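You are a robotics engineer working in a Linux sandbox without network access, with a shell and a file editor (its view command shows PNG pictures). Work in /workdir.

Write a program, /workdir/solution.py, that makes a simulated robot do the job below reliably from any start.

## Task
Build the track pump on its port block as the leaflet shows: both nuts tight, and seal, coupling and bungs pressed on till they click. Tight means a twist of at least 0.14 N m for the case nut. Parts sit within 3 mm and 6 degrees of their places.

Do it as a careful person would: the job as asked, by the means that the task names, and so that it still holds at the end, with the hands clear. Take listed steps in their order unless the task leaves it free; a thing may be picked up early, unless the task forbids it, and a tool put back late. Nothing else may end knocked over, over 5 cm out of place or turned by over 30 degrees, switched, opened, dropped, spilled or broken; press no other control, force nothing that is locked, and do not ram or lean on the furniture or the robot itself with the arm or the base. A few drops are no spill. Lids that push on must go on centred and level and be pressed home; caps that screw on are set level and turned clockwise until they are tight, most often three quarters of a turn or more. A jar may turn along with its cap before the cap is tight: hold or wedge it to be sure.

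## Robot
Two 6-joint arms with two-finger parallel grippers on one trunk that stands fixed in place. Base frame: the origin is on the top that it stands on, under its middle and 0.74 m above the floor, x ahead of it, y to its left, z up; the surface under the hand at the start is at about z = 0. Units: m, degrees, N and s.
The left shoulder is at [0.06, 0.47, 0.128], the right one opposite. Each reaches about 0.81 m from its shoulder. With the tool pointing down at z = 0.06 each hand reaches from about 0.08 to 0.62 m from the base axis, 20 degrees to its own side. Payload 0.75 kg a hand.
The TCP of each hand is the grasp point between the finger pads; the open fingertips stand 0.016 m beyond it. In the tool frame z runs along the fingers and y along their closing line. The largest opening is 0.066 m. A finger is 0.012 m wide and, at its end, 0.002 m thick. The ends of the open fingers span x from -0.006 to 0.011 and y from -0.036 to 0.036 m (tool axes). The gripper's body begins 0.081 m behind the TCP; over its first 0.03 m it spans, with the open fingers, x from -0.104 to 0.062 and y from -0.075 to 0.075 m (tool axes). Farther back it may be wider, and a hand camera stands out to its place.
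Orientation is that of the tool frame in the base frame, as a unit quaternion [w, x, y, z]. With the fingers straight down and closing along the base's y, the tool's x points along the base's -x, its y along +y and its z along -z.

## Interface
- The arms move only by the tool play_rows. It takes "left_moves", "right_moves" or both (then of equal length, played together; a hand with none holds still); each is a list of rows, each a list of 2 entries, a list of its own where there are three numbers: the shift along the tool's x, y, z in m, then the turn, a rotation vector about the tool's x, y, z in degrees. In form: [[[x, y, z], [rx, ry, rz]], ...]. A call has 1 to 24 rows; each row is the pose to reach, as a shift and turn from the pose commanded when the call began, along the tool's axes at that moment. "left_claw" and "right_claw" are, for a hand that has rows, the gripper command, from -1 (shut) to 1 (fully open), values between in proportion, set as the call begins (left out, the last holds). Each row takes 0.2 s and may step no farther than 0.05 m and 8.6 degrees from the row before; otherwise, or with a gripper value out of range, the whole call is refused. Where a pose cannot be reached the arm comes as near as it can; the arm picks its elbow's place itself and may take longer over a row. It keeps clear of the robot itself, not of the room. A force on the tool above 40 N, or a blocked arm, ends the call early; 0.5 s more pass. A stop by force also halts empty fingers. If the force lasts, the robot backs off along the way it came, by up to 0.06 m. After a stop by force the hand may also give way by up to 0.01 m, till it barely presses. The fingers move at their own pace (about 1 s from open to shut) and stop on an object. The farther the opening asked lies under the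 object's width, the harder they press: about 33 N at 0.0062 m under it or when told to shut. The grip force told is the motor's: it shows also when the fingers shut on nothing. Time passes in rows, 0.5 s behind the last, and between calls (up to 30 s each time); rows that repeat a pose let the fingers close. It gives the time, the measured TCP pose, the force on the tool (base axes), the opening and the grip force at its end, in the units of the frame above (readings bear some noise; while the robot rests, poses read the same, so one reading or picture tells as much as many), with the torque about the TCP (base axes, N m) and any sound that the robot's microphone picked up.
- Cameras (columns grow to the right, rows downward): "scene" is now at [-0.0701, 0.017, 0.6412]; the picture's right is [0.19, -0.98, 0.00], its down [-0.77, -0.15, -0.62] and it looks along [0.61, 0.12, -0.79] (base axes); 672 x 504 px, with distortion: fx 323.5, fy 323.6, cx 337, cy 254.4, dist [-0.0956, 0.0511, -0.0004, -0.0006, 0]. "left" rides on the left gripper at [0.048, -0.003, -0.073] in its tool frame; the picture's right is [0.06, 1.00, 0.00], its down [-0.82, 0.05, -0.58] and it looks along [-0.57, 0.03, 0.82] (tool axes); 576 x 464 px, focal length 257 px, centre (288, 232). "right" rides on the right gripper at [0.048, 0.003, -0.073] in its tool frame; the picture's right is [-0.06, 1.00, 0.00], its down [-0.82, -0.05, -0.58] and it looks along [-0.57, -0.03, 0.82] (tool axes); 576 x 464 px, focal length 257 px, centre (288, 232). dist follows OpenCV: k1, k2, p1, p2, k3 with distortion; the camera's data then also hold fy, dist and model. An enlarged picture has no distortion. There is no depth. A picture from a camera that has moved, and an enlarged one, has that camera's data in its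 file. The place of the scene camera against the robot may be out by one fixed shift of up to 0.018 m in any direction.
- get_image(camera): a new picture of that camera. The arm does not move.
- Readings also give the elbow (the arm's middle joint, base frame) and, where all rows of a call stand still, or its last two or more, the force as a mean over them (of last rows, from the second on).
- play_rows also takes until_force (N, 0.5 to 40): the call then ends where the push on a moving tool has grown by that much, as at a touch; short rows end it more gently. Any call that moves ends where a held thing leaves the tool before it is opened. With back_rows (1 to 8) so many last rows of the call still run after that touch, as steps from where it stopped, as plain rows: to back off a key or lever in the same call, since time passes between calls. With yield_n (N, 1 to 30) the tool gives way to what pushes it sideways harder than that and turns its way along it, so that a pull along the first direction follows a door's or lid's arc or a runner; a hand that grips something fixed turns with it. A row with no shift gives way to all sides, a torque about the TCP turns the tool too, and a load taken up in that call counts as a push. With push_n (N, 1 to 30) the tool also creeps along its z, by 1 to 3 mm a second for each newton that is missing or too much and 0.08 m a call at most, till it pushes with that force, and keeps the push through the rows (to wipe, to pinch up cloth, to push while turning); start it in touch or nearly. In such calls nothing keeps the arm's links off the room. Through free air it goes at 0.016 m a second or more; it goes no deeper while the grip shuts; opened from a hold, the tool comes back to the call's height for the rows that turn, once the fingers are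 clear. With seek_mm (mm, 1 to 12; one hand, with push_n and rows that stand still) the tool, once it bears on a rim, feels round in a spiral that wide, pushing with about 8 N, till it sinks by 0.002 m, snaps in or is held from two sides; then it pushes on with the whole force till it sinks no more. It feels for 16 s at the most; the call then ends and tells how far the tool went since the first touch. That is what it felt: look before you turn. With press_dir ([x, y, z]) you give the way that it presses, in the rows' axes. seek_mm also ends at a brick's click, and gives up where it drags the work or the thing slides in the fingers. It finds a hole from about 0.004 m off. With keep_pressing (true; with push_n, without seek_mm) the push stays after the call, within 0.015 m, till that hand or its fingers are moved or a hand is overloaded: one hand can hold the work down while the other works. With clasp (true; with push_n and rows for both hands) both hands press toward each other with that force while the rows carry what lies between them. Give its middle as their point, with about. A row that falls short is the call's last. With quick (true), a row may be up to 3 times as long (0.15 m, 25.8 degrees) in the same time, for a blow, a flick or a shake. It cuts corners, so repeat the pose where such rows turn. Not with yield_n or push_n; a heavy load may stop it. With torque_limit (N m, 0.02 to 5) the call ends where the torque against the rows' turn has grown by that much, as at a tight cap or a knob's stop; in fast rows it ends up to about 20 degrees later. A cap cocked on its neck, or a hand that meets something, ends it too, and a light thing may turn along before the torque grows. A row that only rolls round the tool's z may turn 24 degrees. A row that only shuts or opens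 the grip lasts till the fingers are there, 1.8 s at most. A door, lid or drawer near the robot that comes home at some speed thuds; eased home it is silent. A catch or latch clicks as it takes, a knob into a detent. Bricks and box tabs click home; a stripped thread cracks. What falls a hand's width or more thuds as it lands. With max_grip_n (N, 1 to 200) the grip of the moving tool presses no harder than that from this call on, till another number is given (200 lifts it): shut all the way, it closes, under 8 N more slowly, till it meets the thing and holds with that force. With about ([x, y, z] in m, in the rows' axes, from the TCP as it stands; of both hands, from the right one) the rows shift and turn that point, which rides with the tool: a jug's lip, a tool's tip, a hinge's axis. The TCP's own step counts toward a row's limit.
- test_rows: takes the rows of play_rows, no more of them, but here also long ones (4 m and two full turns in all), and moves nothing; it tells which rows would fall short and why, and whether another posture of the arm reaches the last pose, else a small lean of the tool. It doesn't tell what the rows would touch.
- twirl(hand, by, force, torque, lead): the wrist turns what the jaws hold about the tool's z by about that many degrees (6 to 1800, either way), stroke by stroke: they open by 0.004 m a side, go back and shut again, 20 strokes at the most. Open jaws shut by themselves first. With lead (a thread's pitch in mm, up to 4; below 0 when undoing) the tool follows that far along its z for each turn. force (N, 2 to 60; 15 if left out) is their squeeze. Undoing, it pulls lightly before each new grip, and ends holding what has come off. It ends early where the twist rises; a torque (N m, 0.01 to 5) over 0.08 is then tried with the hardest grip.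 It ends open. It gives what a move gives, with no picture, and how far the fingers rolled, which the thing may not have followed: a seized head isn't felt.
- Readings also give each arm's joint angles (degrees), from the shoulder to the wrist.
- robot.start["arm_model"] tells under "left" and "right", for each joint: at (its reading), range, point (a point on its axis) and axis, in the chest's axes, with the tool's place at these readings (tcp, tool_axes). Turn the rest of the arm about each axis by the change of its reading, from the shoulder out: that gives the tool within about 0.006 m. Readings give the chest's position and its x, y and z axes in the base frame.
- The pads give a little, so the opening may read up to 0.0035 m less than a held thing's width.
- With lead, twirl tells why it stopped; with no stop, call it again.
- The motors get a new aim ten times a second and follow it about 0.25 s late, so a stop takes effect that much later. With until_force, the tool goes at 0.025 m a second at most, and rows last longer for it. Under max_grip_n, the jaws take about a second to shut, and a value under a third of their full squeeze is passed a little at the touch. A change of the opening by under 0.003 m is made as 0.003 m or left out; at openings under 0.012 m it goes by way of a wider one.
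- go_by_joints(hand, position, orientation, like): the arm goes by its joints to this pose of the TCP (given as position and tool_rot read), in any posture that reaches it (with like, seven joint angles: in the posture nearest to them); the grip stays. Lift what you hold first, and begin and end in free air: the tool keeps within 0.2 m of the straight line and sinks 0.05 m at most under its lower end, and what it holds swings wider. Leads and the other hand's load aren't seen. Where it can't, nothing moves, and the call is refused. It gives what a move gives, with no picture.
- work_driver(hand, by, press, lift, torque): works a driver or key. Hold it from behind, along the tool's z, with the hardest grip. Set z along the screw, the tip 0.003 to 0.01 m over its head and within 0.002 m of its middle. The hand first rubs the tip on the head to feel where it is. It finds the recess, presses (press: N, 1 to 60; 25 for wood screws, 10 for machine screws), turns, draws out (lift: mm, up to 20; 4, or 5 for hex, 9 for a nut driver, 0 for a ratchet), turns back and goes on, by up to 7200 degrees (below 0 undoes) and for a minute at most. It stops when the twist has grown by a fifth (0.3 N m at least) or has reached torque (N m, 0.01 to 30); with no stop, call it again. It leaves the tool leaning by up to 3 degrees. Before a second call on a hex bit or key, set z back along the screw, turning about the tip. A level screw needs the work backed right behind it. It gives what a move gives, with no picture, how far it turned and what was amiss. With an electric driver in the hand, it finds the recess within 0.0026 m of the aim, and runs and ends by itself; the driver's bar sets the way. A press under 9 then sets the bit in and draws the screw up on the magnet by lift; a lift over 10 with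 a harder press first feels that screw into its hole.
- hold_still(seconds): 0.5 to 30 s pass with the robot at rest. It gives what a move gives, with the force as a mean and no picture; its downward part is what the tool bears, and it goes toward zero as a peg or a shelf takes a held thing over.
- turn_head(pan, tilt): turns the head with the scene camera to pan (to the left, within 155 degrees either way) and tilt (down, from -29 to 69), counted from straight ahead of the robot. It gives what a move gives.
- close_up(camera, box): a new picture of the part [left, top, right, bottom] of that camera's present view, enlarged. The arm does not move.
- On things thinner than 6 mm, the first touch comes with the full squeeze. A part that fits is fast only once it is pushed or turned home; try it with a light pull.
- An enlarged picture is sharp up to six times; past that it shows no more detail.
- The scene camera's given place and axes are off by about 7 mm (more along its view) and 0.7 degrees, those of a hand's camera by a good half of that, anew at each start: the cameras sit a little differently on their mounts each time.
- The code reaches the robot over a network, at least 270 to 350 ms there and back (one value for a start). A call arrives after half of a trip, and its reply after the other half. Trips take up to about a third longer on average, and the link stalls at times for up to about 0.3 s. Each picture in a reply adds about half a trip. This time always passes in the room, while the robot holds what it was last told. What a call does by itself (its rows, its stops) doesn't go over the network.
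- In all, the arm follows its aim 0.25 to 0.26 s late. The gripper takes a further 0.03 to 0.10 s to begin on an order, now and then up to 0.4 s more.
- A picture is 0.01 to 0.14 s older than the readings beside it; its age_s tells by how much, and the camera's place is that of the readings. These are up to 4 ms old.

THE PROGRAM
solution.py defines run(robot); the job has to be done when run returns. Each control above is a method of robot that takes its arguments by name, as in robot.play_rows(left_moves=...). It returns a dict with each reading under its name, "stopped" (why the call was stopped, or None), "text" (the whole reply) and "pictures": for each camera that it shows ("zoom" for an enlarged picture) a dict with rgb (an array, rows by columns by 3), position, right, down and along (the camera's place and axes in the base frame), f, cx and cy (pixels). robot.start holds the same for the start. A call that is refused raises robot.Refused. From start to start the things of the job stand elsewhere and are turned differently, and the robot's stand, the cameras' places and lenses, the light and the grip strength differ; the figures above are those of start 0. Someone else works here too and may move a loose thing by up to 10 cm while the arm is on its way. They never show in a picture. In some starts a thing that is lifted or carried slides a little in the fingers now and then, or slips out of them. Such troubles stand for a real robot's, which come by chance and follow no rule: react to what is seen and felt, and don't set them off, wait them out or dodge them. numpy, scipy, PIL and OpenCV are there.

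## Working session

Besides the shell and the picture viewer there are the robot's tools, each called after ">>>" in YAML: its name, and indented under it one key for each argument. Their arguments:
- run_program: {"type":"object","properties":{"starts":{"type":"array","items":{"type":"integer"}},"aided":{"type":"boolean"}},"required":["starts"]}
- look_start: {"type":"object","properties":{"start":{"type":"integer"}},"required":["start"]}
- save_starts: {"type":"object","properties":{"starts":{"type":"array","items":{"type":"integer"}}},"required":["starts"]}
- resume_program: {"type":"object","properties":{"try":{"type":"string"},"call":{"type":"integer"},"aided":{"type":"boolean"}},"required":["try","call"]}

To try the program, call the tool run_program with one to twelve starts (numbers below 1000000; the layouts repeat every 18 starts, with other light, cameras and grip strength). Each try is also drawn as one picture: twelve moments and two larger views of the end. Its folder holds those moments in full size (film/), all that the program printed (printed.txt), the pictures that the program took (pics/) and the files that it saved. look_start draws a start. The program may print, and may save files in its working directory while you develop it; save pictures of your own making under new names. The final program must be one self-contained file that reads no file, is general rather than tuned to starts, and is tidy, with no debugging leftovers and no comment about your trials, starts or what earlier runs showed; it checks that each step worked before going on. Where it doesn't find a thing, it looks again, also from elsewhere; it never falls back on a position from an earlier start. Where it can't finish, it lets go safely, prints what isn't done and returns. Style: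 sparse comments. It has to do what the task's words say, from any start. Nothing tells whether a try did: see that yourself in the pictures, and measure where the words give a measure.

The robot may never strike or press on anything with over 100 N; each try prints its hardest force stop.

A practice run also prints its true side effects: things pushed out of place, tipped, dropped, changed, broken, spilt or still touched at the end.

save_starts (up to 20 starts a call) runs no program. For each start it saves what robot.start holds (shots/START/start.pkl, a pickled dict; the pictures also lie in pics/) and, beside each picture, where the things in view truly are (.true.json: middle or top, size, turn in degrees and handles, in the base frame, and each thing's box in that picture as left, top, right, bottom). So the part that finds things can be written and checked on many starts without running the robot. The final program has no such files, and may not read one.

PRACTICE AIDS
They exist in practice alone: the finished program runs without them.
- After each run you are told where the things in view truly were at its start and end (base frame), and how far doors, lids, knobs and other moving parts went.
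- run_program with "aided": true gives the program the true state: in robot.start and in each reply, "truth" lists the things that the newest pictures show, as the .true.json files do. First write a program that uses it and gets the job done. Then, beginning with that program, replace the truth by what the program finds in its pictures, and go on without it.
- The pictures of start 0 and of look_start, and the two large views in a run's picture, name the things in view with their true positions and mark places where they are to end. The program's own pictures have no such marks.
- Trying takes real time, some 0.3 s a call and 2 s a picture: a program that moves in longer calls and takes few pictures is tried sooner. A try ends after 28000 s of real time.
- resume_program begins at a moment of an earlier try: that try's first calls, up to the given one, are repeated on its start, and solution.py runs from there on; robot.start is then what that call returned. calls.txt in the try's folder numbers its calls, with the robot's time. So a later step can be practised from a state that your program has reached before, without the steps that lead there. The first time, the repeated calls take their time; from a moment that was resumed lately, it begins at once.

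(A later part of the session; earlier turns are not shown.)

```bash
cd /workdir && cat src/f_arm.py src/i_hands.py
```

```text
# ---------------------------------------------------------------- moving an arm

class Trouble(Exception):
    """A step did not work out."""


FULL_OPENING = 66.0
JOINT_LOW = np.array([-170.0, -75, 19, -165, 8, -168])
JOINT_HIGH = np.array([170.0, 66, 168, 165, 121, 168])
SWAYING = np.array([True, False, False, True, False, True])
JOINT_STIFFNESS = np.radians([80.0, 250, 235, 45, 110, 45])


def joint_margin(joints):
    return -90.0 if joints is None else float(np.minimum(joints - JOINT_LOW, JOINT_HIGH - joints).min())


def sag(joints):
    return np.array([0, 0.75 + np.sin(np.radians(joints[1] + 11.2)), 0.42, 0, 0, 0])


def friction(joints):
    return np.array([0.13, 0.5 + 0.55 * abs(np.sin(np.radians(joints[1] + 11.2))), 0.52, 0.25, 0.2, 0.18])


class Camera:
    def __init__(self, robot, name):
        picture = robot.start["pictures"][name]
        self.robot, self.name = robot, name
        self.size = np.array(picture["rgb"].shape[1::-1])
        self.focal, self.centre = picture["f"], np.array([picture["cx"], picture["cy"]])
        self.bend = picture.get("dist", [0, 0])

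    def pixels(self, camera_pose, points):
        local = apply(inverse(camera_pose), points)
        flat = local[:, :2] / np.maximum(local[:, 2:], 1.0)
        r2 = np.minimum((flat ** 2).sum(1, keepdims=True), 2.0)
        return flat * (1 + self.bend[0] * r2 + self.bend[1] * r2 ** 2) * self.focal + self.centre

    def whole(self):
        return View(self.robot.get_image(camera=self.name)["pictures"][self.name])

    def zoom(self, middle, half):
        middle = np.clip(middle, half, self.size - half)
        area = [int(round(v)) for v in (*(middle - half), *(middle + half))]
        return View(self.robot.close_up(camera=self.name, box=area)["pictures"]["zoom"])

    def enlarged(self, camera_pose, points, border):
        pixels = np.clip(self.pixels(camera_pose, points), 0, self.size)
        low, high = pixels.min(0) - border, pixels.max(0) + border
        return self.zoom((low + high) / 2, self.size / 2 * np.clip(((high - low) / self.size).max(), 1 / 6, 0.98))

    def tiles(self, camera_pose, area, times):
        """A wide picture, then enlarged ones that cover an area of the table."""
        pixels = np.clip(self.pixels(camera_pose, grid(*[np.linspace(*ends, 9) for ends in area], [0])), 0, self.size)
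        half = self.size / 2 / times
        middles = [np.linspace(low + h, high - h, int((high - low) / h / 2.01) + 1)
                   for low, high, h in zip(pixels.min(0), pixels.max(0), half)]
        return [self.zoom(self.size / 2, self.size * 0.49)] + [self.zoom(middle, half * 1.06) for middle in grid(*middles)]


class Arm:
    """Poses are true ones; joints are as the motors read them; the aim is what the motors are told."""

    def __init__(self, robot, side, sounds):
        self.robot, self.side, self.sounds = robot, side, sounds
        self.camera, self.calibration = Camera(robot, side), Calibration(side)
        self.trims, self.bias = np.zeros((2, 6)), np.zeros(6)
        self.load, self.push = 0.0, 0.0
        self.read(robot.start)
        self.aim = self.joints - sag(self.joints)

    def read(self, reply):
        w, x, y, z = reply[self.side + "_tool_rot"]
        told = pose(np.array(reply[self.side + "_position"]) * 1000, Rotation.from_quat([x, y, z, w]).as_matrix())
        self.joints, self.angles = solve_joints(self.side, told), list(reply[self.side + "_joint angles"])
        if self.joints is None:
            self.joints = np.delete(self.angles, 2) * JOINT_SIGN[self.side]
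        self.opening = reply[self.side + "_width"] * 1000
        self.twist = reply[self.side + "_moment"][2]
        self.sounds.append(str(reply.get("heard")))
        self.stopped = reply.get("stopped") or ("out of reach" if "out of reach" in reply.get("text", "") else None)

    @property
    def tool(self):
        return self.calibration.tool(self.joints)

    @property
    def clicked(self):
        """A pop is a click undone."""
        heard = " ".join(self.sounds)
        return heard.count("snap") + heard.count("click") > heard.count("pop")

    def look(self, points=None, border=10):
        if points is None:
            return self.placed(self.camera.whole())
        return self.placed(self.camera.enlarged(self.calibration.camera(self.joints), points, border))

    def scan(self, area):
        return [self.placed(view) for view in self.camera.tiles(self.calibration.camera(self.joints), area, 2)]

    def placed(self, view):
        view.joints = solve_joints(self.side, view.told @ inverse(CAMERA_MOUNT[self.side]))
        view.joints = self.joints if view.joints is None else view.joints
        view.pose = self.calibration.camera(view.joints)
        view.blockers = fingers_at(self.calibration.tool(view.joints), self.opening)
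        return view

    def play(self, aims, opening=None, **options):
        """Returns False if the robot did not go through all rows."""
        if opening is not None:
            options[self.side + "_claw"] = float(np.clip(opening / FULL_OPENING * 2 - 1, -1, 1))
        for first in range(0, len(aims), 24):
            back = inverse(forward(self.side, self.aim))
            steps = [back @ forward(self.side, aim) for aim in aims[first:first + 24]]
            options[self.side + "_moves"] = [[(T[:3, 3] / 1000).tolist(), rot_vector(T[:3, :3]).tolist()] for T in steps]
            self.read(self.robot.play_rows(**options))
            self.aim = aims[first:first + 24][-1]
            if self.stopped:
                self.take_up(self.joints + self.lead(self.joints, np.zeros(6)))
                return False
        return True

    def rows_between(self, start, end, pace):
        """Joint positions from start to end, at most pace apart at the TCP."""
        for count in itertools.count(1):
            path = np.linspace(start, end, count + 1)
            poses = [forward(self.side, joints) for joints in path]
            steps = [inverse(a) @ b for a, b in zip(poses, poses[1:])]
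            if all(norm(T[:3, 3]) <= pace and np.trace(T[:3, :3]) > 2.98 for T in steps):
                return list(path[1:])

    def motion(self, joints, point):
        """The shift of a point of the tool for one degree of each joint."""
        J = jacobian(self.side, joints + self.calibration.offsets)
        return J[:3] + np.radians(np.cross(J[3:].T, self.calibration.tool(joints)[:3, :3] @ point).T)

    def lead(self, joints, step, force=np.zeros(3), point=np.zeros(3)):
        """How far the aim must lie from joints that arrive by this step and exert this force."""
        way = np.clip(step / 0.15, -1, 1)
        lead = way * friction(joints) - sag(joints) + (self.trims[0] * (1 + way) + self.trims[1] * (1 - way)) / 2
        if self.load or force.any():
            lead += np.degrees(self.motion(joints, point).T @ (force + UP * self.load)) / 1000 / JOINT_STIFFNESS
        return lead + self.bias * (1 - np.abs(way))

    def follow(self, waypoints, pace=30.0, hold=0, learning=0.3):
        aims, path = [self.aim], [self.joints]
        for joints in waypoints:
            near = len(path) > 1 and 0 < np.abs(joints - path[-1]).max() < 3
            step = (joints - path[-2 if near else -1])
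            step = np.where((np.abs(step) < 0.4) & SWAYING, 0, step)
            aims += self.rows_between(aims[-1], joints + self.lead(joints, step), pace)
            path.append(joints)
        done = self.play(aims[1:] + aims[-1:] * hold)
        if done:
            miss = np.clip(path[-1] - self.joints, -1, 1)
            self.trims += learning * miss * [step > 0.5, step < -0.5]
            self.bias = np.clip(self.bias + learning * miss, -0.25, 0.25) * SWAYING * (step == 0)
        return done

    def joints_for(self, tool):
        joints = self.calibration.joints(tool)
        if joint_margin(joints) < -5:
            raise Trouble("the %s arm cannot reach there" % self.side)
        return joints

    def line_to(self, tool, point, pace):
        """Joint positions along a straight line; the shoulder sticks in small moves, so elbow and wrist make them."""
        count = int(norm(tool[:3, 3] - self.tool[:3, 3]) / pace) + 1
        path = [self.joints_for(blend(self.tool, tool, k / count)) for k in range(1, count + 1)]
        if max(abs(joints[1] - self.joints[1]) for joints in path) < 0.5:
            motion = self.motion(path[-1], point)
            elbow, wrist = np.clip(np.linalg.lstsq(motion[:, [2, 4]], -motion[:, 1], rcond=None)[0], -3, 3)
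            path = [joints + np.array([0, 1, elbow, 0, wrist, 0]) * (self.joints[1] - joints[1]) for joints in path]
        return path

    def slide(self, tool, point=np.zeros(3), pace=8.0, hold=1, learning=0.0):
        return self.follow(self.line_to(tool, point, pace), 45, hold, learning)

    def miss(self, tool, point):
        return apply(self.tool, point) - apply(tool, point)

    def settle(self, tool, point, tolerance=0.8, tries=3):
        """Comes down onto a pose in sweeps, since the joints stick in small steps."""
        for attempt in range(tries):
            self.slide(raised(tool, 11), point, 6, int(attempt == 0), 0.6 * (attempt == 0))
            self.slide(tool, point, 5, 1, 0.6)
            miss = self.miss(tool, point)
            if norm(miss[:2]) < tolerance * (1 + 0.3 * attempt) and abs(miss[2]) < 2:
                break

    def press(self, tool, point, force, pace=5.0):
        """Goes straight down toward a pose, and bears with about this force on what stops a point of the tool there."""
        path = self.line_to(tool, point, pace)
        aim = path[-1] + self.lead(path[-1], (path[-1] - self.joints) * ~SWAYING, -UP * force, point)
        start = self.aim - self.joints
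        aims = [self.aim]
        for k, joints in enumerate(path):
            share = min((k + 1) / min(len(path), 2), 1)
            aims += self.rows_between(aims[-1], joints + start * (1 - share) + (aim - path[-1]) * share, 7)
        return self.play(aims[1:] + aims[-1:])

    def lower(self, tool, point, most, to_click=False):
        """Goes down to a pose, pushing harder wherever it sticks; returns the height that is left."""
        force, stride, miss = 0, 6, self.miss(tool, point)
        self.push = 0
        while force <= most and miss[2] > (-5 if to_click else 1) and not (to_click and self.clicked):
            self.push = force
            through = self.press(raised(tool, max(miss[2] - stride, -1.5)), point, force)
            before, miss = miss, self.miss(tool, point)
            way = before[2] - miss[2]
            if not through or norm(miss[:2]) > 4.5:
                break
            if way < 0.4 * stride:
                force, stride = force + 4, 4
            elif way > 0.75 * stride:
                force, stride = max(force - 4 * (way > stride + 2), 0), min(2 * stride, 12 if force < 8 else 8)
        return miss[2]

    def above(self, tool, height):
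        """The pose raised by this height, or by as much as the arm reaches."""
        poses = [raised(tool, rise) for rise in np.linspace(height, 0, 20)]
        return next((T for T in poses if joint_margin(self.calibration.joints(T)) > 0), tool)

    def ease_off(self):
        self.press(self.tool, np.zeros(3), 0)

    def roll(self, by, force=0, **options):
        """Turns the last joint alone, while the others rest or bear down with this force."""
        rest = self.joints + self.lead(self.joints, np.zeros(6), -UP * force) - self.bias
        return self.play([rest + np.eye(6)[5] * turn for turn in np.linspace(0, by, int(abs(by) / 23) + 2)], **options)

    def set_opening(self, opening, rows=3):
        self.play([self.aim] * rows, opening)

    def take_up(self, joints):
        """Sets the motors' aim outright; at the start and after a stop it is not known exactly."""
        T = forward(self.side, joints)
        x, y, z, w = Rotation.from_matrix(T[:3, :3]).as_quat().tolist()
        self.aim = joints
        for _ in range(3):
            with contextlib.suppress(self.robot.Refused):
                self.read(self.robot.go_by_joints(hand=self.side, position=(T[:3, 3] / 1000).tolist(),
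                                                  orientation=[w, x, y, z], like=self.angles))
            if not self.stopped:
                break


# ---------------------------------------------------------------- grasps

FINGERTIP = np.array([2.3, 0.0, 16.0])
# For each part: its width in the fingers, how far below its top the fingertips reach, and its weight in newtons.
GRIPS = {PLATE: (58, 4, 0), BARREL: (58, 20, 5), PISTON: (12, 10, 0), SHAFT: (15, 20, 2), BEARING: (56, 9, 2),
         CASE: (42, 16, 4), NUT: (13, 5, 0), SEAL: (30, 8, 0), COUPLING: (34, 22, 0), BUNG: (24, 11, 0)}
BALANCED_SHAFT = 58
LEANS = (0, 5, 10, -10, 15, 20, -20, 25, 30, -30, 40, -40, 50)
SIDE_LEANS = (50, -50, 60, -60, 70, -70)
CROSS_LEANS = (90, 75, 105, 60, 120, 45, 135)


def hand_turn(azimuth, lean):
    return rot_z(azimuth) @ rot_y(-lean) @ DOWN


def lowest_tip(tool):
    """The point of the shut fingers' ends that touches a level face first."""
    return FINGERTIP - [np.clip(tool[2, 0] * 100, -5, 5), 0, 0]


def grasp(part, azimuth, lean, deeper=0):
    """The tool's pose in the frame of the part that it holds."""
    width, depth, _ = GRIPS[part.shape]
    depth = deeper + (BALANCED_SHAFT if part.shape is SHAFT and part.lies else depth)
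    pad = min(depth, 10) / 2
    height = part.shape.height - depth + pad * np.cos(np.radians(lean)) + 5 * abs(np.sin(np.radians(lean)))
    grip = pose(UP * height, hand_turn(azimuth, lean)) @ pose(UP * pad - FINGERTIP * [part.shape is not NUT, 1, 1])
    tool = part.pose @ grip
    lowest = apply(tool, lowest_tip(tool))[2] - abs(tool[2, 1]) * (width / 2 + 3)
    return inverse(part.pose) @ raised(tool, max(0, part.corners[:, 2].min() + 1 - lowest))


def posture_cost(arm, tool, rise, weight=0):
    joints, lifted = arm.calibration.joints(tool), arm.calibration.joints(raised(tool, rise))
    margin = min(joint_margin(joints), joint_margin(lifted))
    if margin < 0:
        return np.inf
    stretch = 0.3 * max(0, 55 + 3 * weight - lifted[2]) + 1.5 * max(0, 31 - min(joints[2], lifted[2]))
    return 0.5 * max(0, 12 - margin) + stretch + (abs(joints[5]) + abs(joints[3])) / 60


def crowding(arm, tool, opening, obstacles):
    points = hand_points(tool, opening)
    room = min(clearance(points, obstacles, 8.0), link_clearance(arm, arm.calibration.joints(tool), obstacles),
               points[:, 2].min() + 7)
    return 1.5 * (8 - room) + 6 * max(0, 2 - room)


def best_opening(arm, tool, width, obstacles):
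    """The cost of taking a part of this width, and the opening for it."""
    openings = {gap: min(width + gap, FULL_OPENING) for gap in (14, 7)}
    return min((crowding(arm, tool, opening, obstacles) + (14 - gap) / 2, opening) for gap, opening in openings.items())


Plan = collections.namedtuple("Plan", "cost part arm grip opening goal", defaults=[None] * 5)


def plan_grasp(part, goal, rise, arms, leans, obstacles, keyed=False, best=Plan(np.inf)):
    """The best arm and grasp that suit both the part's place and its goal, which it may reach turned unless keyed."""
    width, _, weight = GRIPS[part.shape]
    azimuths = range(30, 360, 60) if part.shape is NUT else range(0, 360, 15)

    @functools.cache
    def crowding_at_goal(arm, azimuth, lean, turned):
        return crowding(arm, goal @ pose(R=rot_z(turned - azimuth)) @ grasp(part, azimuth, lean), width + 4, obstacles)

    for lean, arm in itertools.product(leans, arms):
        base = abs(lean) / 4 + norm(part.place - SHOULDER[arm.side]) / 400
        if base >= best.cost:
            continue
        grips = {azimuth: grasp(part, azimuth, lean) for azimuth in azimuths}
        starts = sorted((base + posture_cost(arm, part.pose @ grip, 25, weight), azimuth) for azimuth, grip in grips.items()
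                        if abs((part.pose @ grip)[2, 1]) < 0.15)
        if not starts:
            continue
        first = starts[0][1]
        ends = sorted((posture_cost(arm, goal @ pose(R=rot_z(turned - first)) @ grips[first], rise), turned)
                      for turned in range(0, 360, 15))
        for cost, azimuth in starts:
            if cost + ends[0][0] >= best.cost:
                break
            crowded, opening = best_opening(arm, part.pose @ grips[azimuth], width, obstacles)
            cost += crowded
            for more, turned in ends:
                if cost + more < best.cost and not (keyed and abs(wrap(turned - azimuth, part.shape.period)) > 1):
                    total = cost + more + crowding_at_goal(arm, first, lean, turned)
                    if total < best.cost:
                        best = Plan(total, part, arm, grips[azimuth], opening, goal @ pose(R=rot_z(turned - azimuth)))
    return best


def plan_carry(part, goals, arm, obstacles, best):
    """The best plan to take a lying part across its axis, and to lay it down at one of the goals."""
    width, _, weight = GRIPS[part.shape]
    depths = {PISTON: (16, 0, 30), SHAFT: (18, 0, 36)}.get(part.shape, (0,))
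    for lean, way, deeper, azimuth in itertools.product(CROSS_LEANS, (1, -1), depths, range(0, 360, 15)):
        grip = grasp(part, azimuth, way * lean, deeper)
        tool = part.pose @ grip
        cost = 20 + abs(lean - 90) / 8 + 40 * abs(tool[2, 1]) + posture_cost(arm, tool, 25, weight)
        if abs(tool[2, 1]) < 0.3 and tool[2, 2] < 0 and cost < best.cost:
            crowded, opening = best_opening(arm, tool, width, obstacles)
            for goal in goals:
                total = cost + crowded + posture_cost(arm, goal @ grip, 25, weight)
                total += total < best.cost and crowding(arm, goal @ grip, width + 7, obstacles)
                if total < best.cost:
                    best = Plan(total, part, arm, grip, opening, goal)
    return best


def swing(part, tool, share):
    """Tool poses that tip a lying part up about the rim of its foot; the tool itself turns by a share of the angle."""
    hinge = pose(part.place * [1, 1, 0], rot_z(bearing(part.pose[:3, 2])))
    pad = apply(tool, FINGERTIP - UP * 5)
    tips = [[hinge @ pose(R=rot_y(-turn)) @ inverse(hinge) for turn in (angle, angle * share)] for angle in range(0, 91, 10)]
    return [pose(apply(tip, pad) - apply(turn, pad)) @ turn @ tool for tip, turn in tips]


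def plan_swing(part, arms, obstacles):
    """The best plan to swing a lying part up, and the share of the turn that the tool takes."""
    width, _, weight = GRIPS[part.shape]
    best, best_share = Plan(np.inf), 0
    for share, lean, arm, azimuth in itertools.product((0.5, 0.25, 0), SIDE_LEANS, arms, range(0, 360, 5)):
        grip = grasp(part, azimuth, lean)
        if abs((part.pose @ grip)[2, 1]) < 0.045:
            path = swing(part, part.pose @ grip, share)[::3]
            cost = sum(posture_cost(arm, tool, 25, weight) for tool in path) / 2 + 4 * (0.5 - share)
            if cost < best.cost:
                cost += sum(crowding(arm, tool, width + 12, obstacles) for tool in path)
                if cost < best.cost:
                    best, best_share = Plan(cost, part, arm, grip, width + 12), share
    return best, best_share


def at_height(T, z):
    return raised(T, z - T[2, 3])


class Hold:
    """A part in the fingers; grip is its pose in the tool's frame."""

    def __init__(self, arm, part):
        grip = inverse(arm.tool) @ part.pose
        self.arm, self.shape, self.opening = arm, part.shape, arm.opening
        self.grip = pose(grip[:3, 3] * [1, 0, 1], rot_onto(grip[:3, 2], grip[:3, 2] * [1, 0, 1]) @ grip[:3, :3])

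    @property
    def thing(self):
        return Thing(self.shape, self.arm.tool @ self.grip)

    @property
    def lost(self):
        return not -3.5 < self.arm.opening - GRIPS[self.shape][0] < 2.5

    def check(self):
        if self.lost:
            raise Trouble("the %s is not in the fingers" % self.shape.name)

    def tool_for(self, T):
        return T @ inverse(self.grip)

    def look(self):
        """Measures how the part sits in the fingers."""
        view = self.arm.look(self.thing.corners, 14)
        tool = self.arm.calibration.tool(view.joints)
        start, frame = tool @ self.grip, tool @ pose(FINGERTIP - UP * 4, rot_onto(UP, -self.grip[:3, 2]))
        keyed, scale = self.shape.period > 0, view.pixels_per_mm(frame[:3, 3])
        spread = [0.2, 3, 3 if keyed else 0.5, 2, 0.5, 2]
        fit = Fit(view, self.shape, start, frame, spread, 0.3 * scale)
        for turn, shift, step in ((6, 3, 0.5), (21, 8, 1.0)):
            if fit.support < 0.7:
                starts = [twisted(start, frame, np.r_[0, swing, spin, 0, 0, 0])
                          for swing in span(turn, turn / 7 + 1) for spin in span(2 * shift * keyed, 4 * step)]
                twists = grid([0], [0], [0], span(shift, step), span(1, step), span(shift * 1.3, step * 1.5))
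                found, _ = search(view, self.shape, starts, frame, twists, step)
                other = Fit(view, self.shape, found, frame, spread, 1.2 * step * scale)
                fit = other if other.support > max(fit.support + 0.08 * step, 0.55) else fit
        self.grip = inverse(tool) @ fit.pose
        return fit

    def has_slid(self):
        grip = self.grip
        slid = self.look().support > 0.55 and norm(self.grip[:3, 3] - grip[:3, 3]) > 1.2
        self.grip = self.grip if slid else grip
        return slid

    def settle(self, T):
        self.arm.settle(self.tool_for(T), self.grip[:3, 3])
        self.check()

    def lower(self, T, most):
        left = self.arm.lower(self.tool_for(T), self.grip[:3, 3], most)
        self.check()
        return left
```

```bash
cd /workdir && cat src/j_workplace.py
```

```text
# ---------------------------------------------------------------- the workplace

PARTS = [CASE, BARREL, PLATE, SHAFT, BEARING, COUPLING, BUNG, BUNG, SEAL] + [PISTON] * 7 + [NUT] * 2
# Views of the block for calibration: lean, sway, roll, distance.
BLOCK_VIEWS = [(10, 0, 0, 290), (25, 15, -50, 290), (15, -15, -100, 290), (30, 0, -140, 300), (45, -10, -20, 380),
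               (20, 15, 60, 280), (25, -15, 110, 290), (10, 0, 150, 280), (5, 10, 20, 250)]
# Views of the table from a hand: the turn toward the other arm, and the distance from the shoulder.
TABLE_VIEWS = [(45, 420), (15, 420), (75, 420), (60, 230), (0, 230)]


class Workplace:
    """What is known about the table, and the handling of things on it."""

    def __init__(self, robot):
        self.robot, self.scene = robot, Camera(robot, "scene")
        self.sounds = []
        self.arms = [Arm(robot, side, self.sounds) for side in SIDES]
        self.fixed = [Thing(POST, pose())] + [Thing(ARM_FOOT, pose(SHOULDER[side] * [1, 1, 0])) for side in SIDES]
        self.loose, self.doubted, self.wanted = [], [], collections.Counter(PARTS)
        self.disturbed = set()
        self.block, self.scene_pose, self.hold, self.entered = None, None, None, None

    def obstacles(self, *left_out):
        return [thing for thing in self.fixed + self.loose + [self.entered] if thing and thing not in left_out]

    def travel(self, arm, tool):
        """The joints' friction can pass for a force and stop the arm, which then goes on more slowly."""
        hold = self.hold if self.hold and self.hold.arm is arm else None
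        for pace in (30, 15, 8):
            load, gently = hold and Thing(hold.shape, hold.grip), arm.load > 3 or pace < 30
            arrived = arm.follow(route(arm, arm.joints_for(tool), self.obstacles(), arm.opening, load, gently), pace)
            if hold:
                hold.check()
            if arrived:
                return
        raise Trouble("the %s arm is stopped on its way" % arm.side)

    def rest_pose(self, arm):
        return pose(SHOULDER[arm.side] + [290, 0, 150], DOWN)

    def park(self, *arms):
        for arm in arms:
            if norm(arm.miss(self.rest_pose(arm), np.zeros(3))) > 40:
                self.travel(arm, self.rest_pose(arm))

    def approach(self, arm, tool, opening):
        """Brings an empty hand to a pose, once the other one is out of its way."""
        self.park(*[other for other in self.arms if other is not arm])
        if abs(arm.opening - opening) > 3:
            arm.set_opening(opening, 2)
        self.travel(arm, tool)

    def prepare(self):
        for arm in self.arms:
            arm.take_up(arm.joints_for(self.rest_pose(arm)))
        self.robot.turn_head(pan=0, tilt=58)
        views = self.find_block()
        finder = Finder(views, TABLE, self.fixed)
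        for stance in FIXTURES:
            self.fixed += finder.fixture(stance)
        self.take_stock(finder)
        for arm in self.arms:
            self.calibrate(arm)
            self.feel_fingertips(arm)
        self.search_further(views)

    def find_block(self):
        """Finds the block, which then tells where the scene camera truly is."""
        for _ in range(3):
            views = self.scene.tiles(self.scene.whole().pose, TABLE, 4)
            finder = Finder(views, TABLE, self.fixed)
            fits = [sight_block(finder.view, T, 3) for _, T in finder.candidates(BLOCK_STANCE, 3)]
            fit = max(fits, key=lambda fit: fit.support, default=None)
            if fit and fit.support > 0.5:
                self.block = Thing(BLOCK, pose(fit.pose[:3, 3] * [1, 1, 0], rot_z(bearing(fit.pose[:3, 0]))))
                self.fixed.append(self.block)
                self.scene_pose = self.block.pose @ inverse(fit.pose) @ views[0].pose
                for view in views:
                    view.pose = self.scene_pose
                return views
        raise Trouble("the port block is not in sight")

    def missing(self):
        return self.wanted - collections.Counter(part.shape for part in self.loose + [self.entered] if part)

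    def take_stock(self, finder):
        for shape, count in self.missing().items():
            stances = [stance for stance in STANCES + FALLEN_STANCES * (shape in self.disturbed) if stance.shape is shape]
            self.loose += finder.parts(stances, count, self.doubted)
        for part in self.loose:
            if part.shape is SHAFT and tilt_of(part.pose) < 10 and all(thing.shape is not SHAFT_STAND for thing in self.fixed):
                self.fixed.append(Thing(SHAFT_STAND, pose(part.place * [1, 1, 0])))

    def search_further(self, scene_views):
        """Looks for what is missing from the hands, then on top of block and rack, and last at the doubted places."""
        sights = [(scene_views, TABLE)]
        for (turn, distance), arm in itertools.product(TABLE_VIEWS, self.arms):
            if self.missing():
                azimuth = -turn * np.sign(SHOULDER[arm.side][1])
                tool = pose(SHOULDER[arm.side] + rot_z(azimuth) @ [distance, 0, 130], hand_turn(azimuth, 0))
                self.approach(arm, tool, FULL_OPENING)
                area = (SHOULDER[arm.side] + rot_z(azimuth) @ [distance + 110, 0, 0])[:2, None] + [-300, 300]
                sights.append((arm.scan(area), area))
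                self.take_stock(Finder(*sights[-1], self.obstacles()))
        for sight, base in itertools.product(sights, self.fixed):
            if self.missing() and base.shape in (BLOCK, RACK):
                self.take_stock(Finder(*sight, self.obstacles(), base))
        if self.missing() and self.doubted:
            self.doubted.clear()
            for sight in sights:
                self.take_stock(Finder(*sight, self.obstacles()))

    def survey(self):
        """Finds the loose parts anew."""
        self.park(*self.arms)
        views = self.scene.tiles(self.scene_pose, TABLE, 4)
        for view in views:
            view.pose = self.scene_pose
        self.loose = []
        self.take_stock(Finder(views, TABLE, self.obstacles()))
        self.search_further(views)

    def calibrate(self, arm):
        middle = apply(self.block.pose, UP * BLOCK_TOP)
        azimuth = bearing(middle - SHOULDER[arm.side])
        for lean, sway, roll, distance in BLOCK_VIEWS:
            for more in range(0, 35, 5):
                R = rot_z(azimuth) @ rot_y(-lean - more) @ rot([sway, 0, 0]) @ rot_z(roll) @ DOWN
                tool = pose(middle - R @ (np.array([-0.25, 0, 0.968]) * distance + arm.calibration.mount[:3, 3]), R)
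                if posture_cost(arm, tool, 5) < 10 and clearance(hand_points(tool, FULL_OPENING), self.obstacles(), 30) > 28:
                    self.approach(arm, tool, FULL_OPENING)
                    view = arm.look()
                    fit = sight_block(view, self.block.pose, 8 if len(arm.calibration.sightings) < 2 else 2.5)
                    if fit.support > 0.6 and fit.count > 150:
                        arm.calibration.add(view, fit, self.block.pose)
                    break
        if len(arm.calibration.sightings) < 4:
            raise Trouble("the %s hand's camera did not find the block" % arm.side)

    def touching_pose(self, arms, spots, opening, rise):
        """The arm and the most upright free pose for the fingertips to touch one of the spots, along its x."""
        options = []
        for arm, spot, lean in itertools.product(arms, spots, (0, 3, 6, 10, 15, 20, 25, 30, 40)):
            tool = spot @ pose(R=hand_turn(0, lean))
            tool = tool @ pose(-lowest_tip(tool))
            cost = posture_cost(arm, tool, rise) + lean / 2
            if cost < np.inf:
                joints = arm.calibration.joints(tool)
                sideways = abs(arm.motion(joints, lowest_tip(tool))[2, 3])
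                options.append((cost + 12 * sideways + np.abs(joints - arm.joints).max() / 40, arm, tool))
        best, best_cost, obstacles = None, 80, self.obstacles(self.entered)
        for cost, arm, tool in sorted(options, key=lambda option: option[0]):
            if cost < best_cost:
                cost += crowding(arm, raised(tool, 8), opening, obstacles)
                best, best_cost = ((arm, tool), cost) if cost < best_cost else (best, best_cost)
        if best is None:
            raise Trouble("no hand has room there")
        return best

    def feel_fingertips(self, arm):
        """Touches the block once, to learn how far the fingertips reach beyond the camera."""
        spots = [self.block.pose @ pose([-56, 0, BLOCK_TOP], rot_z(turn)) for turn in range(0, 360, 15)]
        _, tool = self.touching_pose([arm], spots, 12, 30)
        self.approach(arm, raised(tool, 12), 12)
        arm.press(raised(tool, -2), FINGERTIP, 3)
        arm.calibration.add_touch(arm.joints, lowest_tip(arm.tool), BLOCK_TOP)
        arm.slide(raised(tool, 15))

    def locate(self, arm, thing, doubt, turn_doubt=12, height_doubt=0.0):
        """Fits a thing whose pose is roughly known in a close picture from the hand."""
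        corners = np.vstack([thing.corners + UP * way * height_doubt for way in (1, -1)])
        view = arm.look(corners, 6 + doubt * 1.5)
        view.blockers += [other for other in self.obstacles(thing, self.entered) if norm(other.place - thing.place) < 200
                          and other.corners[:, 2].max() > corners[:, 2].min() + 1]
        view.blockers += [self.hold.thing] if self.hold else []
        frame, free = pose(thing.top), thing.shape.period > 0 or thing.lies
        starts = [twisted(thing.pose, frame, np.r_[0, 0, turn, 0, 0, rise])
                  for turn in span(turn_doubt * free, 3) for rise in span(height_doubt, 2)]
        found, _ = search(view, thing.shape, starts, frame, grid([0], [0], [0], span(doubt, 0.7), span(doubt, 0.7), [0]), 0.7)
        frame = pose(Thing(thing.shape, found).top)
        return Fit(view, thing.shape, found, frame, [0.2, 0.2, 10 if free else 0.01, 5, 5, 1.5], 1.2 * view.pixels_per_mm(frame[:3, 3]))

    def take_hold(self, plan, opening=0):
        part, arm, depth = plan.part, plan.arm, GRIPS[plan.part.shape][1]
        self.approach(arm, arm.above(part.pose @ plan.grip, depth + 28), plan.opening)
        fit = self.locate(arm, part, 10)
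        if fit.support < 0.4:
            self.doubted.append(part)
            raise Trouble("the %s is not where it was" % part.shape.name)
        part.pose = fit.pose
        tool = part.pose @ plan.grip
        arm.settle(raised(tool, max(depth + 3, 8)), FINGERTIP, 1.3, 2)
        arm.slide(tool, FINGERTIP, 5)
        arm.lower(tool, FINGERTIP, 0)
        arm.set_opening(opening, 6)
        self.hold = Hold(arm, part)
        self.loose.remove(part)
        self.hold.check()

    def pick(self, plan):
        arm, shape = plan.arm, plan.part.shape
        self.take_hold(plan)
        arm.load = GRIPS[shape][2]
        arm.slide(arm.above(arm.tool, 45 if shape is SHAFT else 25))
        self.hold.check()
        self.hold.look()

    def release(self, gap=7):
        arm, part = self.hold.arm, self.hold.thing
        tool, arm.load, self.hold = arm.tool, 0, None
        arm.ease_off()
        arm.set_opening(min(GRIPS[part.shape][0] + gap, FULL_OPENING), 4)
        arm.slide(arm.above(tool, max(part.top[2] - apply(tool, lowest_tip(tool))[2], 0) + 24))

    def swing_up(self, part):
        """The lying case is too heavy to keep its angle in the fingers; in a light grip it swings onto its foot."""
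        plan, share = plan_swing(part, self.arms, self.obstacles(part))
        if plan.cost > 120:
            raise Trouble("no hand can stand the %s up" % part.shape.name)
        arm, (width, _, weight) = plan.arm, GRIPS[part.shape]
        self.take_hold(plan, width - 4)
        path, arm.load = swing(part, arm.tool, share), weight / 2
        arm.follow([arm.joints_for(tool) for tool in path[1:]], 10, 2, 0)
        self.release(FULL_OPENING)
        self.survey()

    def set_down(self, goal):
        hold = self.hold
        self.travel(hold.arm, hold.tool_for(raised(goal, 25)))
        hold.look()
        hold.settle(raised(goal, 6))
        hold.lower(raised(goal, -1.5), 0)
        self.loose.append(Thing(hold.shape, goal))
        self.release()

    def free_places(self, part, arms):
        """Places on the table with room all round, the handiest for the arms first."""
        places = grid(range(150, 480, 25), range(-330, 340, 25), [0])
        obstacles = self.obstacles(part)

        def cost(place):
            room = clearance(place + grid([0], [0], [3, 20]), obstacles, 120.0) - part.shape.radius
            distances = [norm((place - SHOULDER[arm.side])[:2]) for arm in arms]
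            return 3 * max(0, 70 - room) + sum(max(0, far - 480, 330 - far) for far in distances) + norm(place - part.place) / 20

        return [pose(place) for place in sorted(places, key=cost)]

    def plan_relay(self, parts, taker):
        """The best plan to stand one of the parts up at a place where the taker reaches it well."""
        best = Plan(np.inf)
        for arm in self.arms:
            for goal, part in itertools.product(self.free_places(parts[0], {arm, taker})[:2], parts):
                best = plan_grasp(part, goal, 25, [arm], SIDE_LEANS if part.lies else LEANS, self.obstacles(part), best=best)
        return best

    def plan_turn(self, part, best, plan_onward):
        """A better plan, if there is one, that lays a lying part down where the plan for its next move is a good one."""
        obstacles, middle = self.obstacles(part), np.r_[(part.place + part.top)[:2] / 2, part.corners[:, 2].min()]
        for arm in self.arms:
            goals = []
            for place, turn in itertools.product(self.free_places(part, [arm])[:2], (45, -45, 90, -90, 135, -135)):
                turn += bearing(SHOULDER[arm.side] - place[:3, 3]) - bearing(part.pose[:3, 2])
                laid = Thing(part.shape, place @ pose(R=rot_z(turn)) @ shifted(part.pose, -middle))
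                if clearance(apply(laid.pose, part.shape.skin), obstacles, 10) > 8 and plan_onward(laid, part, arm).cost < 30:
                    goals.append(laid.pose)
            best = plan_carry(part, goals, arm, obstacles, best)
        return best
```

```bash
cd /workdir && cat src/k_pump.py src/z_run.py
```

```text
# ---------------------------------------------------------------- building the pump

# Heights of a part's foot: at home, at its lowest in the fingers, at the first touch.
# Most force: to try the entry, while it is held, on its top. Last, the opening of the fingertips that press on its top.
Seating = collections.namedtuple("Seating", "home held entry probe push most opening")
SEATINGS = {
    PLATE: Seating(30, 34.5, 36.8, 0, 0, 8, 40),
    BARREL: Seating(36, 36, 36.8, 0, 0, 8, 50),
    PISTON: Seating(44, 58, 78, 12, 16, 32, 0),
    SHAFT: Seating(14, 14, 78, 4, 16, 16, 0),
    BEARING: Seating(86, 86, 157, 4, 12, 12, 36),
    CASE: Seating(30, 30, 157, 0, 12, 12, 34),
    NUT: Seating(111, 118, 118.7, 0, 0, 0, 21),
    SEAL: Seating(126, 131, 157, 4, 12, 32, 21),
    COUPLING: Seating(141, 145, 157, 8, 8, 32, 17),
    BUNG: Seating(19, 23, 28, 8, 8, 32, 12),
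}
KEYED, CLICKING = (CASE, COUPLING), (SEAL, COUPLING, BUNG)
# A leaning hand gives way sideways when it pushes hard, and gets little hold on a flat nut.
MOST_LEAN = {PISTON: 15, NUT: 15}
# Shifts and turns to try where a part does not go in.
NUDGES = [(0, 0, 0), (0, 0, 0), (1.5, 0, 2), (-1.5, 0, -2), (0, 1.5, -2), (0, -1.5, 2), (0, 0, 4), (0, 0, -4),
          (2, 2, 0), (-2, -2, 0), (-2, 2, 0), (2, -2, 0)]
TIGHT, TURN_PER_MM = 0.25, 288


def pressing_spots(part):
    """The coupling is pressed on the corners of two jaws, which lie level with its axis."""
    if part.shape is COUPLING:
        return [part.pose @ pose(jaw @ [-1.5, 0, COUPLING.height], jaw @ rot_z(180)) for jaw in JAWS]
    return [pose(part.top, rot_z(turn)) for turn in range(0, 360, 15)]


class Pump(Workplace):
    def __init__(self, robot):
        super().__init__(robot)
        self.built = {}

    def steps(self):
        """The leaflet's steps: the part, and its place in the frame of the thing that it goes by."""
        yield PLATE, self.block, pose()
        yield BARREL, self.block, pose()
        for bore in BORES:
            yield PISTON, self.built[BARREL], pose(bore)
        yield SHAFT, self.built[BARREL], pose()
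        yield BEARING, self.built[BARREL], pose()
        yield CASE, self.block, pose(R=rot_z(90))
        for stud in STUDS:
            yield NUT, self.built[CASE], pose(rot_z(90) @ stud)
        yield SEAL, self.built[CASE], pose()
        yield COUPLING, self.block, pose(R=rot_z(-90))
        for port in PORTS:
            yield BUNG, self.block, pose(port)

    def build(self):
        self.prepare()
        for shape, base, place in self.steps():
            self.fit(shape, base, place)

    def fit(self, shape, base, place):
        """Carries out a step; after any trouble it looks where things are, and goes on from there."""
        arm = None
        self.sounds.clear()
        for attempts_left in range(7, -1, -1):
            try:
                return self.finish(arm or self.bring(shape, base, place))
            except Trouble as trouble:
                if not attempts_left:
                    raise
                print("Looking again:", trouble)
            self.let_go()
            self.disturbed.add(shape)
            seat, least_support = base.pose @ place, 0.25 if self.entered else 0.5
            arm = (self.entered or self.missing()[shape]) and self.look_at_seat(shape, seat, least_support)
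            if not arm:
                self.survey()
                arm = self.missing()[shape] and self.look_at_seat(shape, seat, 0.3)
            if not arm and self.missing()[shape] == self.wanted[shape]:
                raise Trouble("the %s is not in sight" % shape.name)

    def look_at_seat(self, shape, seat, least_support):
        """Looks whether a part is on its way in, anywhere between its entry and its home; returns the arm that saw it."""
        seating = SEATINGS[shape]
        way = seating.entry - seating.home
        self.entered = Thing(shape, at_height(seat, seating.entry))
        arm, tool = self.touching_pose(self.arms, pressing_spots(self.entered), 40, 25)
        self.approach(arm, raised(tool, 25), 40)
        midway = Thing(SEATED_NUT if shape is NUT else shape, at_height(seat, seating.home + way / 2))
        seen = self.locate(arm, midway, 2.5, 30, way / 2 + 1)
        self.entered = Thing(shape, at_height(seat, seen.pose[2, 3])) if seen.support > least_support else None
        return self.entered and arm

    def fetch(self, shape, goal):
        """Picks up a part in a grasp that suits the goal, if need be by way of a handier place; returns the goal."""
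        arms = sorted(self.arms, key=lambda arm: norm(goal[:3, 3] - SHOULDER[arm.side]))
        leans = [lean for lean in LEANS if abs(lean) <= MOST_LEAN.get(shape, 90)]
        if shape is NUT:
            arms = [arm for arm in arms if self.screwing_lean(arm, goal[:3, 3]) <= self.screwing_lean(arms[0], goal[:3, 3])]

        def plan(part, origin, best=Plan(np.inf)):
            if part.lies and shape is not SHAFT:
                return best
            rise = SEATINGS[shape].entry + 22 - goal[2, 3]
            return plan_grasp(part, goal, rise, arms, SIDE_LEANS if part.lies else leans, self.obstacles(origin), shape in KEYED, best)

        def plan_onward(laid, origin, arm):
            if shape is SHAFT:
                return plan(laid, origin)
            return plan_grasp(laid, pose(laid.place * [1, 1, 0]), 25, [arm], SIDE_LEANS, self.obstacles(origin))

        for part in [part for part in self.loose if part.lies and part.shape is shape is CASE]:
            self.swing_up(part)
        for relays_left in (3, 2, 1, 0):
            parts = [part for part in self.loose if part.shape is shape]
            if not parts:
                raise Trouble("the %s is not in sight" % shape.name)
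            best = functools.reduce(lambda best, part: plan(part, part, best), parts, Plan(np.inf))
            movable = [part for part in parts if relays_left and not (part.lies and shape is CASE)]
            relay = self.plan_relay(movable, arms[0]) if movable and best.cost > 10 and shape is not SHAFT else Plan(np.inf)
            if relay.cost > 60 or relay.cost + plan(Thing(shape, relay.goal), relay.part).cost + 3 > best.cost:
                relay = Plan(min(best.cost, 80))
            for part in movable:
                if part.lies and relay.cost > 32:
                    relay = self.plan_turn(part, relay, plan_onward)
            if not relay.part:
                break
            self.pick(relay)
            self.set_down(relay.goal)
        if best.cost > 70:
            raise Trouble("no grasp suits the %s" % shape.name)
        self.pick(best)
        return best.goal

    def bring(self, shape, base, place):
        """Takes a part to its place, as far as the fingers can hold it; returns the arm."""
        goal = self.fetch(shape, at_height(base.pose @ place, SEATINGS[shape].held))
        arm = self.hold.arm
        self.insert(goal, base, place)
        self.entered = Thing(shape, at_height(pose(apply(base.pose, place[:3, 3]), goal[:3, :3]), SEATINGS[shape].held))
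        if shape is not NUT:
            self.release()
        return arm

    def take_aim(self, goal, base, place):
        """From above the entry, looks at the held part and at the thing that it goes by; returns the goal as seen there."""
        hold, seating = self.hold, SEATINGS[self.hold.shape]
        self.travel(hold.arm, hold.tool_for(at_height(goal, seating.entry + 22)))
        hold.look()
        seen = self.locate(hold.arm, base, 2, 24 if hold.shape is PISTON else 12)
        if seen.support < 0.45 or seen.count <= 20 or norm(seen.pose[:2, 3] - base.place[:2]) > 3.5:
            return goal
        if hold.shape is PISTON:
            base.pose = pose(base.place, rot_z(bearing(seen.pose[:3, 0])))
        return at_height(pose(apply(seen.pose, place[:3, 3]), goal[:3, :3]), seating.held)

    def insert(self, goal, base, place):
        """A piston that misses its bore may turn the barrel and swing in the fingers: it takes aim anew, and soon gives up."""
        hold, seating, piston = self.hold, SEATINGS[self.hold.shape], self.hold.shape is PISTON
        inside, enough = (seating.entry - 5, seating.entry - 9) if piston else (seating.entry - 3.3, seating.held + 2.5)
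        height = seating.entry
        for tried, (x, y, turn) in enumerate(NUDGES):
            if tried and not (piston and height > inside):
                hold.look()
            elif tried < 3:
                goal, height = self.take_aim(goal, base, place), seating.entry
            else:
                break
            aim = goal @ pose([x, y, 0], rot_z(turn * (hold.shape in KEYED)))
            hold.settle(at_height(aim, height + 3))
            if seating.entry - seating.held < 5:
                if hold.has_slid():
                    hold.settle(at_height(aim, height + 3))
                hold.arm.press(hold.tool_for(raised(aim, -2)), hold.grip[:3, 3], 0 if hold.shape is NUT else 2)
                return
            if height < inside or hold.lower(at_height(aim, inside - 2.2), seating.probe) < 2.2:
                if seating.held + hold.lower(aim, seating.push) < enough:
                    return
            height = min(hold.thing.place[2], seating.entry)
            hold.arm.ease_off()
        raise Trouble("the %s does not go in" % hold.shape.name)

    def finish(self, arm):
        """Brings the entered part home; nuts and pistons are checked by feel, the others also by sight."""
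        shape, seating = self.entered.shape, SEATINGS[self.entered.shape]
        part = Thing(shape, at_height(self.entered.pose, seating.home))
        if shape is NUT:
            self.screw(arm, part.place)
        elif self.entered.place[2] > seating.home + 2 or shape in CLICKING + (PISTON,):
            arm = self.press_home(part)
        if shape not in (NUT, PISTON):
            seen = self.locate(arm, part, 3, 12 if shape in KEYED else 30)
            if seen.support < 0.3 or norm(seen.pose[:2, 3] - part.place[:2]) > 3:
                raise Trouble("the %s does not sit in its place" % shape.name)
            if shape is BARREL:
                part.pose = pose(part.place, rot_z(bearing(seen.pose[:3, 0])))
        if shape is PISTON:
            self.built[BARREL].shape = FILLED_BARREL[8 - self.wanted[PISTON]]
        else:
            self.built[shape] = part
            self.fixed.append(part)
        self.entered = None
        self.wanted[shape] -= 1

    def press_home(self, part):
        """Presses on a part's top with the fingertips, and feels or hears whether it is home; returns the arm."""
        seating, clicking = SEATINGS[part.shape], part.shape in CLICKING
        way = min(seating.entry, self.entered.place[2] + 20) + 3 - seating.home
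        arm, tool = self.touching_pose(self.arms, pressing_spots(part), seating.opening, way + 10)
        tip = lowest_tip(tool)
        self.approach(arm, raised(tool, way + 10), seating.opening)
        for _ in range(3):
            arm.settle(raised(tool, way), tip, 1.0)
            arm.lower(tool if clicking else raised(tool, 1.5), tip, seating.most, clicking and not arm.clicked)
            if not clicking and arm.miss(tool, tip)[2] < 3:
                arm.press(raised(tool, -2), tip, min(np.clip(arm.push + 6, 16, 28), seating.most))
            left = arm.miss(tool, tip)[2]
            arm.ease_off()
            arm.slide(arm.above(tool, way + 10))
            if left < -5:
                self.entered = None
                raise Trouble("the %s is not in its place" % part.shape.name)
            if (arm.clicked and left < 3) if clicking else left < 2.5:
                return arm
            if left < 0 and arm.push > 24:
                print("The %s sinks no further, but no click was heard" % part.shape.name)
                return arm
        raise Trouble("the %s is not home" % part.shape.name)

    def screwing_pose(self, arm, spot, lean, roll=0.0):
        """The fingertips' middle is at the spot, and the last joint at the given roll."""
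        tool = pose(spot, hand_turn(bearing(spot - SHOULDER[arm.side]), lean)) @ pose(-UP * 16)
        joints = arm.calibration.joints(tool)
        return tool if joints is None else tool @ pose(R=rot_z(roll - joints[5]))

    def screwing_lean(self, arm, spot):
        for lean in range(30):
            joints = arm.calibration.joints(raised(self.screwing_pose(arm, spot, lean), 8))
            if joint_margin(joints) > 7:
                return lean
        return 30

    def grip_nut(self, arm, spot, roll, seated):
        """Takes the nut on its stud; too wide a grip has caught the flange, too narrow a one the bare stud."""
        lean = self.screwing_lean(arm, spot)
        for _ in range(4):
            tool = self.screwing_pose(arm, spot, lean, roll)
            arm.settle(tool, UP * 16, 0.9)
            if seated:
                arm.press(raised(tool, -1), UP * 16, 1)
            arm.set_opening(0, 4)
            if 10 < arm.opening < 15.5:
                return
            spot, seated = spot + UP * (1.5 if arm.opening > 10 else -2), False
            arm.set_opening(SEATINGS[NUT].opening)
        arm.slide(arm.above(arm.tool, 20))
        self.entered = None
        raise Trouble("the nut is not on its stud")

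    def stroke(self, arm, free, step):
        """Turns the gripped nut, in steps beyond the turn that is known to be free; a tight nut may prise the fingers open."""
        spot, narrowest = apply(arm.tool, UP * 16), arm.opening
        for _ in range(25):
            start, narrowest = arm.joints[5], min(narrowest, arm.opening)
            if start > 152 or arm.opening < 10 or norm(apply(arm.tool, UP * 16) - spot) > 7:
                break
            if free > 0:
                through = arm.roll(min(24 + free, 160 - start), 5 * (free > 4 * TURN_PER_MM), torque_limit=0.2)
                free = through * (free - arm.joints[5] + start)
            else:
                arm.roll(min(step if arm.twist < 0.09 else 9, 160 - start))
            if arm.twist > TIGHT or arm.twist > TIGHT - 0.05 and arm.opening > narrowest + 0.6:
                return True
        return False

    def screw(self, arm, home):
        """Turns the nut down till two grips in a row find it tight."""
        seating, turned, tight_grips = SEATINGS[NUT], 0.0, 0
        gripped = self.hold and not self.hold.lost and angle_between(self.hold.grip[:3, 2], -UP) < 3
        if not self.hold:
            arm = min(self.arms, key=lambda arm: norm(home - SHOULDER[arm.side]))
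            turned = np.clip(seating.entry + 1.5 - self.entered.place[2], 0, 7) * TURN_PER_MM
            tool = self.screwing_pose(arm, home, self.screwing_lean(arm, home) + 3, 155)
            self.approach(arm, arm.above(tool, 20), seating.opening)
        self.hold = None
        while tight_grips < 2 and turned < 12.5 * TURN_PER_MM:
            if not gripped:
                arm.set_opening(seating.opening)
                if norm((apply(arm.tool, UP * 16) - home)[:2]) > 4.5:
                    arm.slide(raised(self.screwing_pose(arm, home, self.screwing_lean(arm, home), arm.joints[5]), 12))
                arm.roll(-60 * min((arm.joints[5] + 160) // 60, 2 if tight_grips else 5))
                height = max(5 - turned / TURN_PER_MM, 0)
                self.grip_nut(arm, home + UP * height, arm.joints[5], height == 0)
            gripped, start, spot = False, arm.joints[5], apply(arm.tool, UP * 16)
            tight_grips = tight_grips + 1 if self.stroke(arm, 6 * TURN_PER_MM - turned, 12 if tight_grips else 24) else 0
            drift = apply(arm.tool, UP * 16) - spot
            lifted_off = drift[2] > 2 and turned < TURN_PER_MM
            if lifted_off:
                arm.press(shifted(arm.tool, -drift - UP), UP * 16, 2)
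            turned += 20 if lifted_off else max(arm.joints[5] - start, 20)
        arm.set_opening(seating.opening)
        arm.slide(raised(self.screwing_pose(arm, home, self.screwing_lean(arm, home) + 4, arm.joints[5]), 20))
        if tight_grips < 2:
            raise Trouble("the nut does not come tight")
        if turned < 4 * TURN_PER_MM:
            raise Trouble("the nut binds before it is down")

    def let_go(self):
        """Sets down what is held, and lifts the hand clear."""
        hold = self.hold
        if hold and not hold.lost:
            try:
                if norm(hold.thing.place[:2] - self.block.place[:2]) < 80:
                    hold.arm.slide(hold.arm.above(hold.arm.tool, max(SEATINGS[hold.shape].entry + 15 - hold.thing.place[2], 0)))
                part = hold.thing
                spot = self.free_places(part, [hold.arm])[0][:3, 3]
                turn = bearing(spot - SHOULDER[hold.arm.side]) - bearing(part.place - SHOULDER[hold.arm.side])
                self.set_down(pose(spot, rot_z(turn) @ rot_onto(part.pose[:3, 2], UP) @ part.pose[:3, :3]))
            except Trouble:
                if self.hold and not hold.lost:
                    hold.arm.lower(raised(hold.arm.tool, -hold.thing.corners[:, 2].min()), hold.grip[:3, 3], 0)
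        if self.hold:
            self.release()


def run(robot):
    pump = Pump(robot)
    try:
        pump.build()
    except (Trouble, robot.Refused) as trouble:
        print("Stopped:", trouble)
        print("Not done:", ", ".join("%d x %s" % (count, shape.name) for shape, count in pump.wanted.items() if count))
    try:
        pump.let_go()
        pump.park(*pump.arms)
    except (Trouble, robot.Refused) as trouble:
        print("The hands are not clear:", trouble)
```

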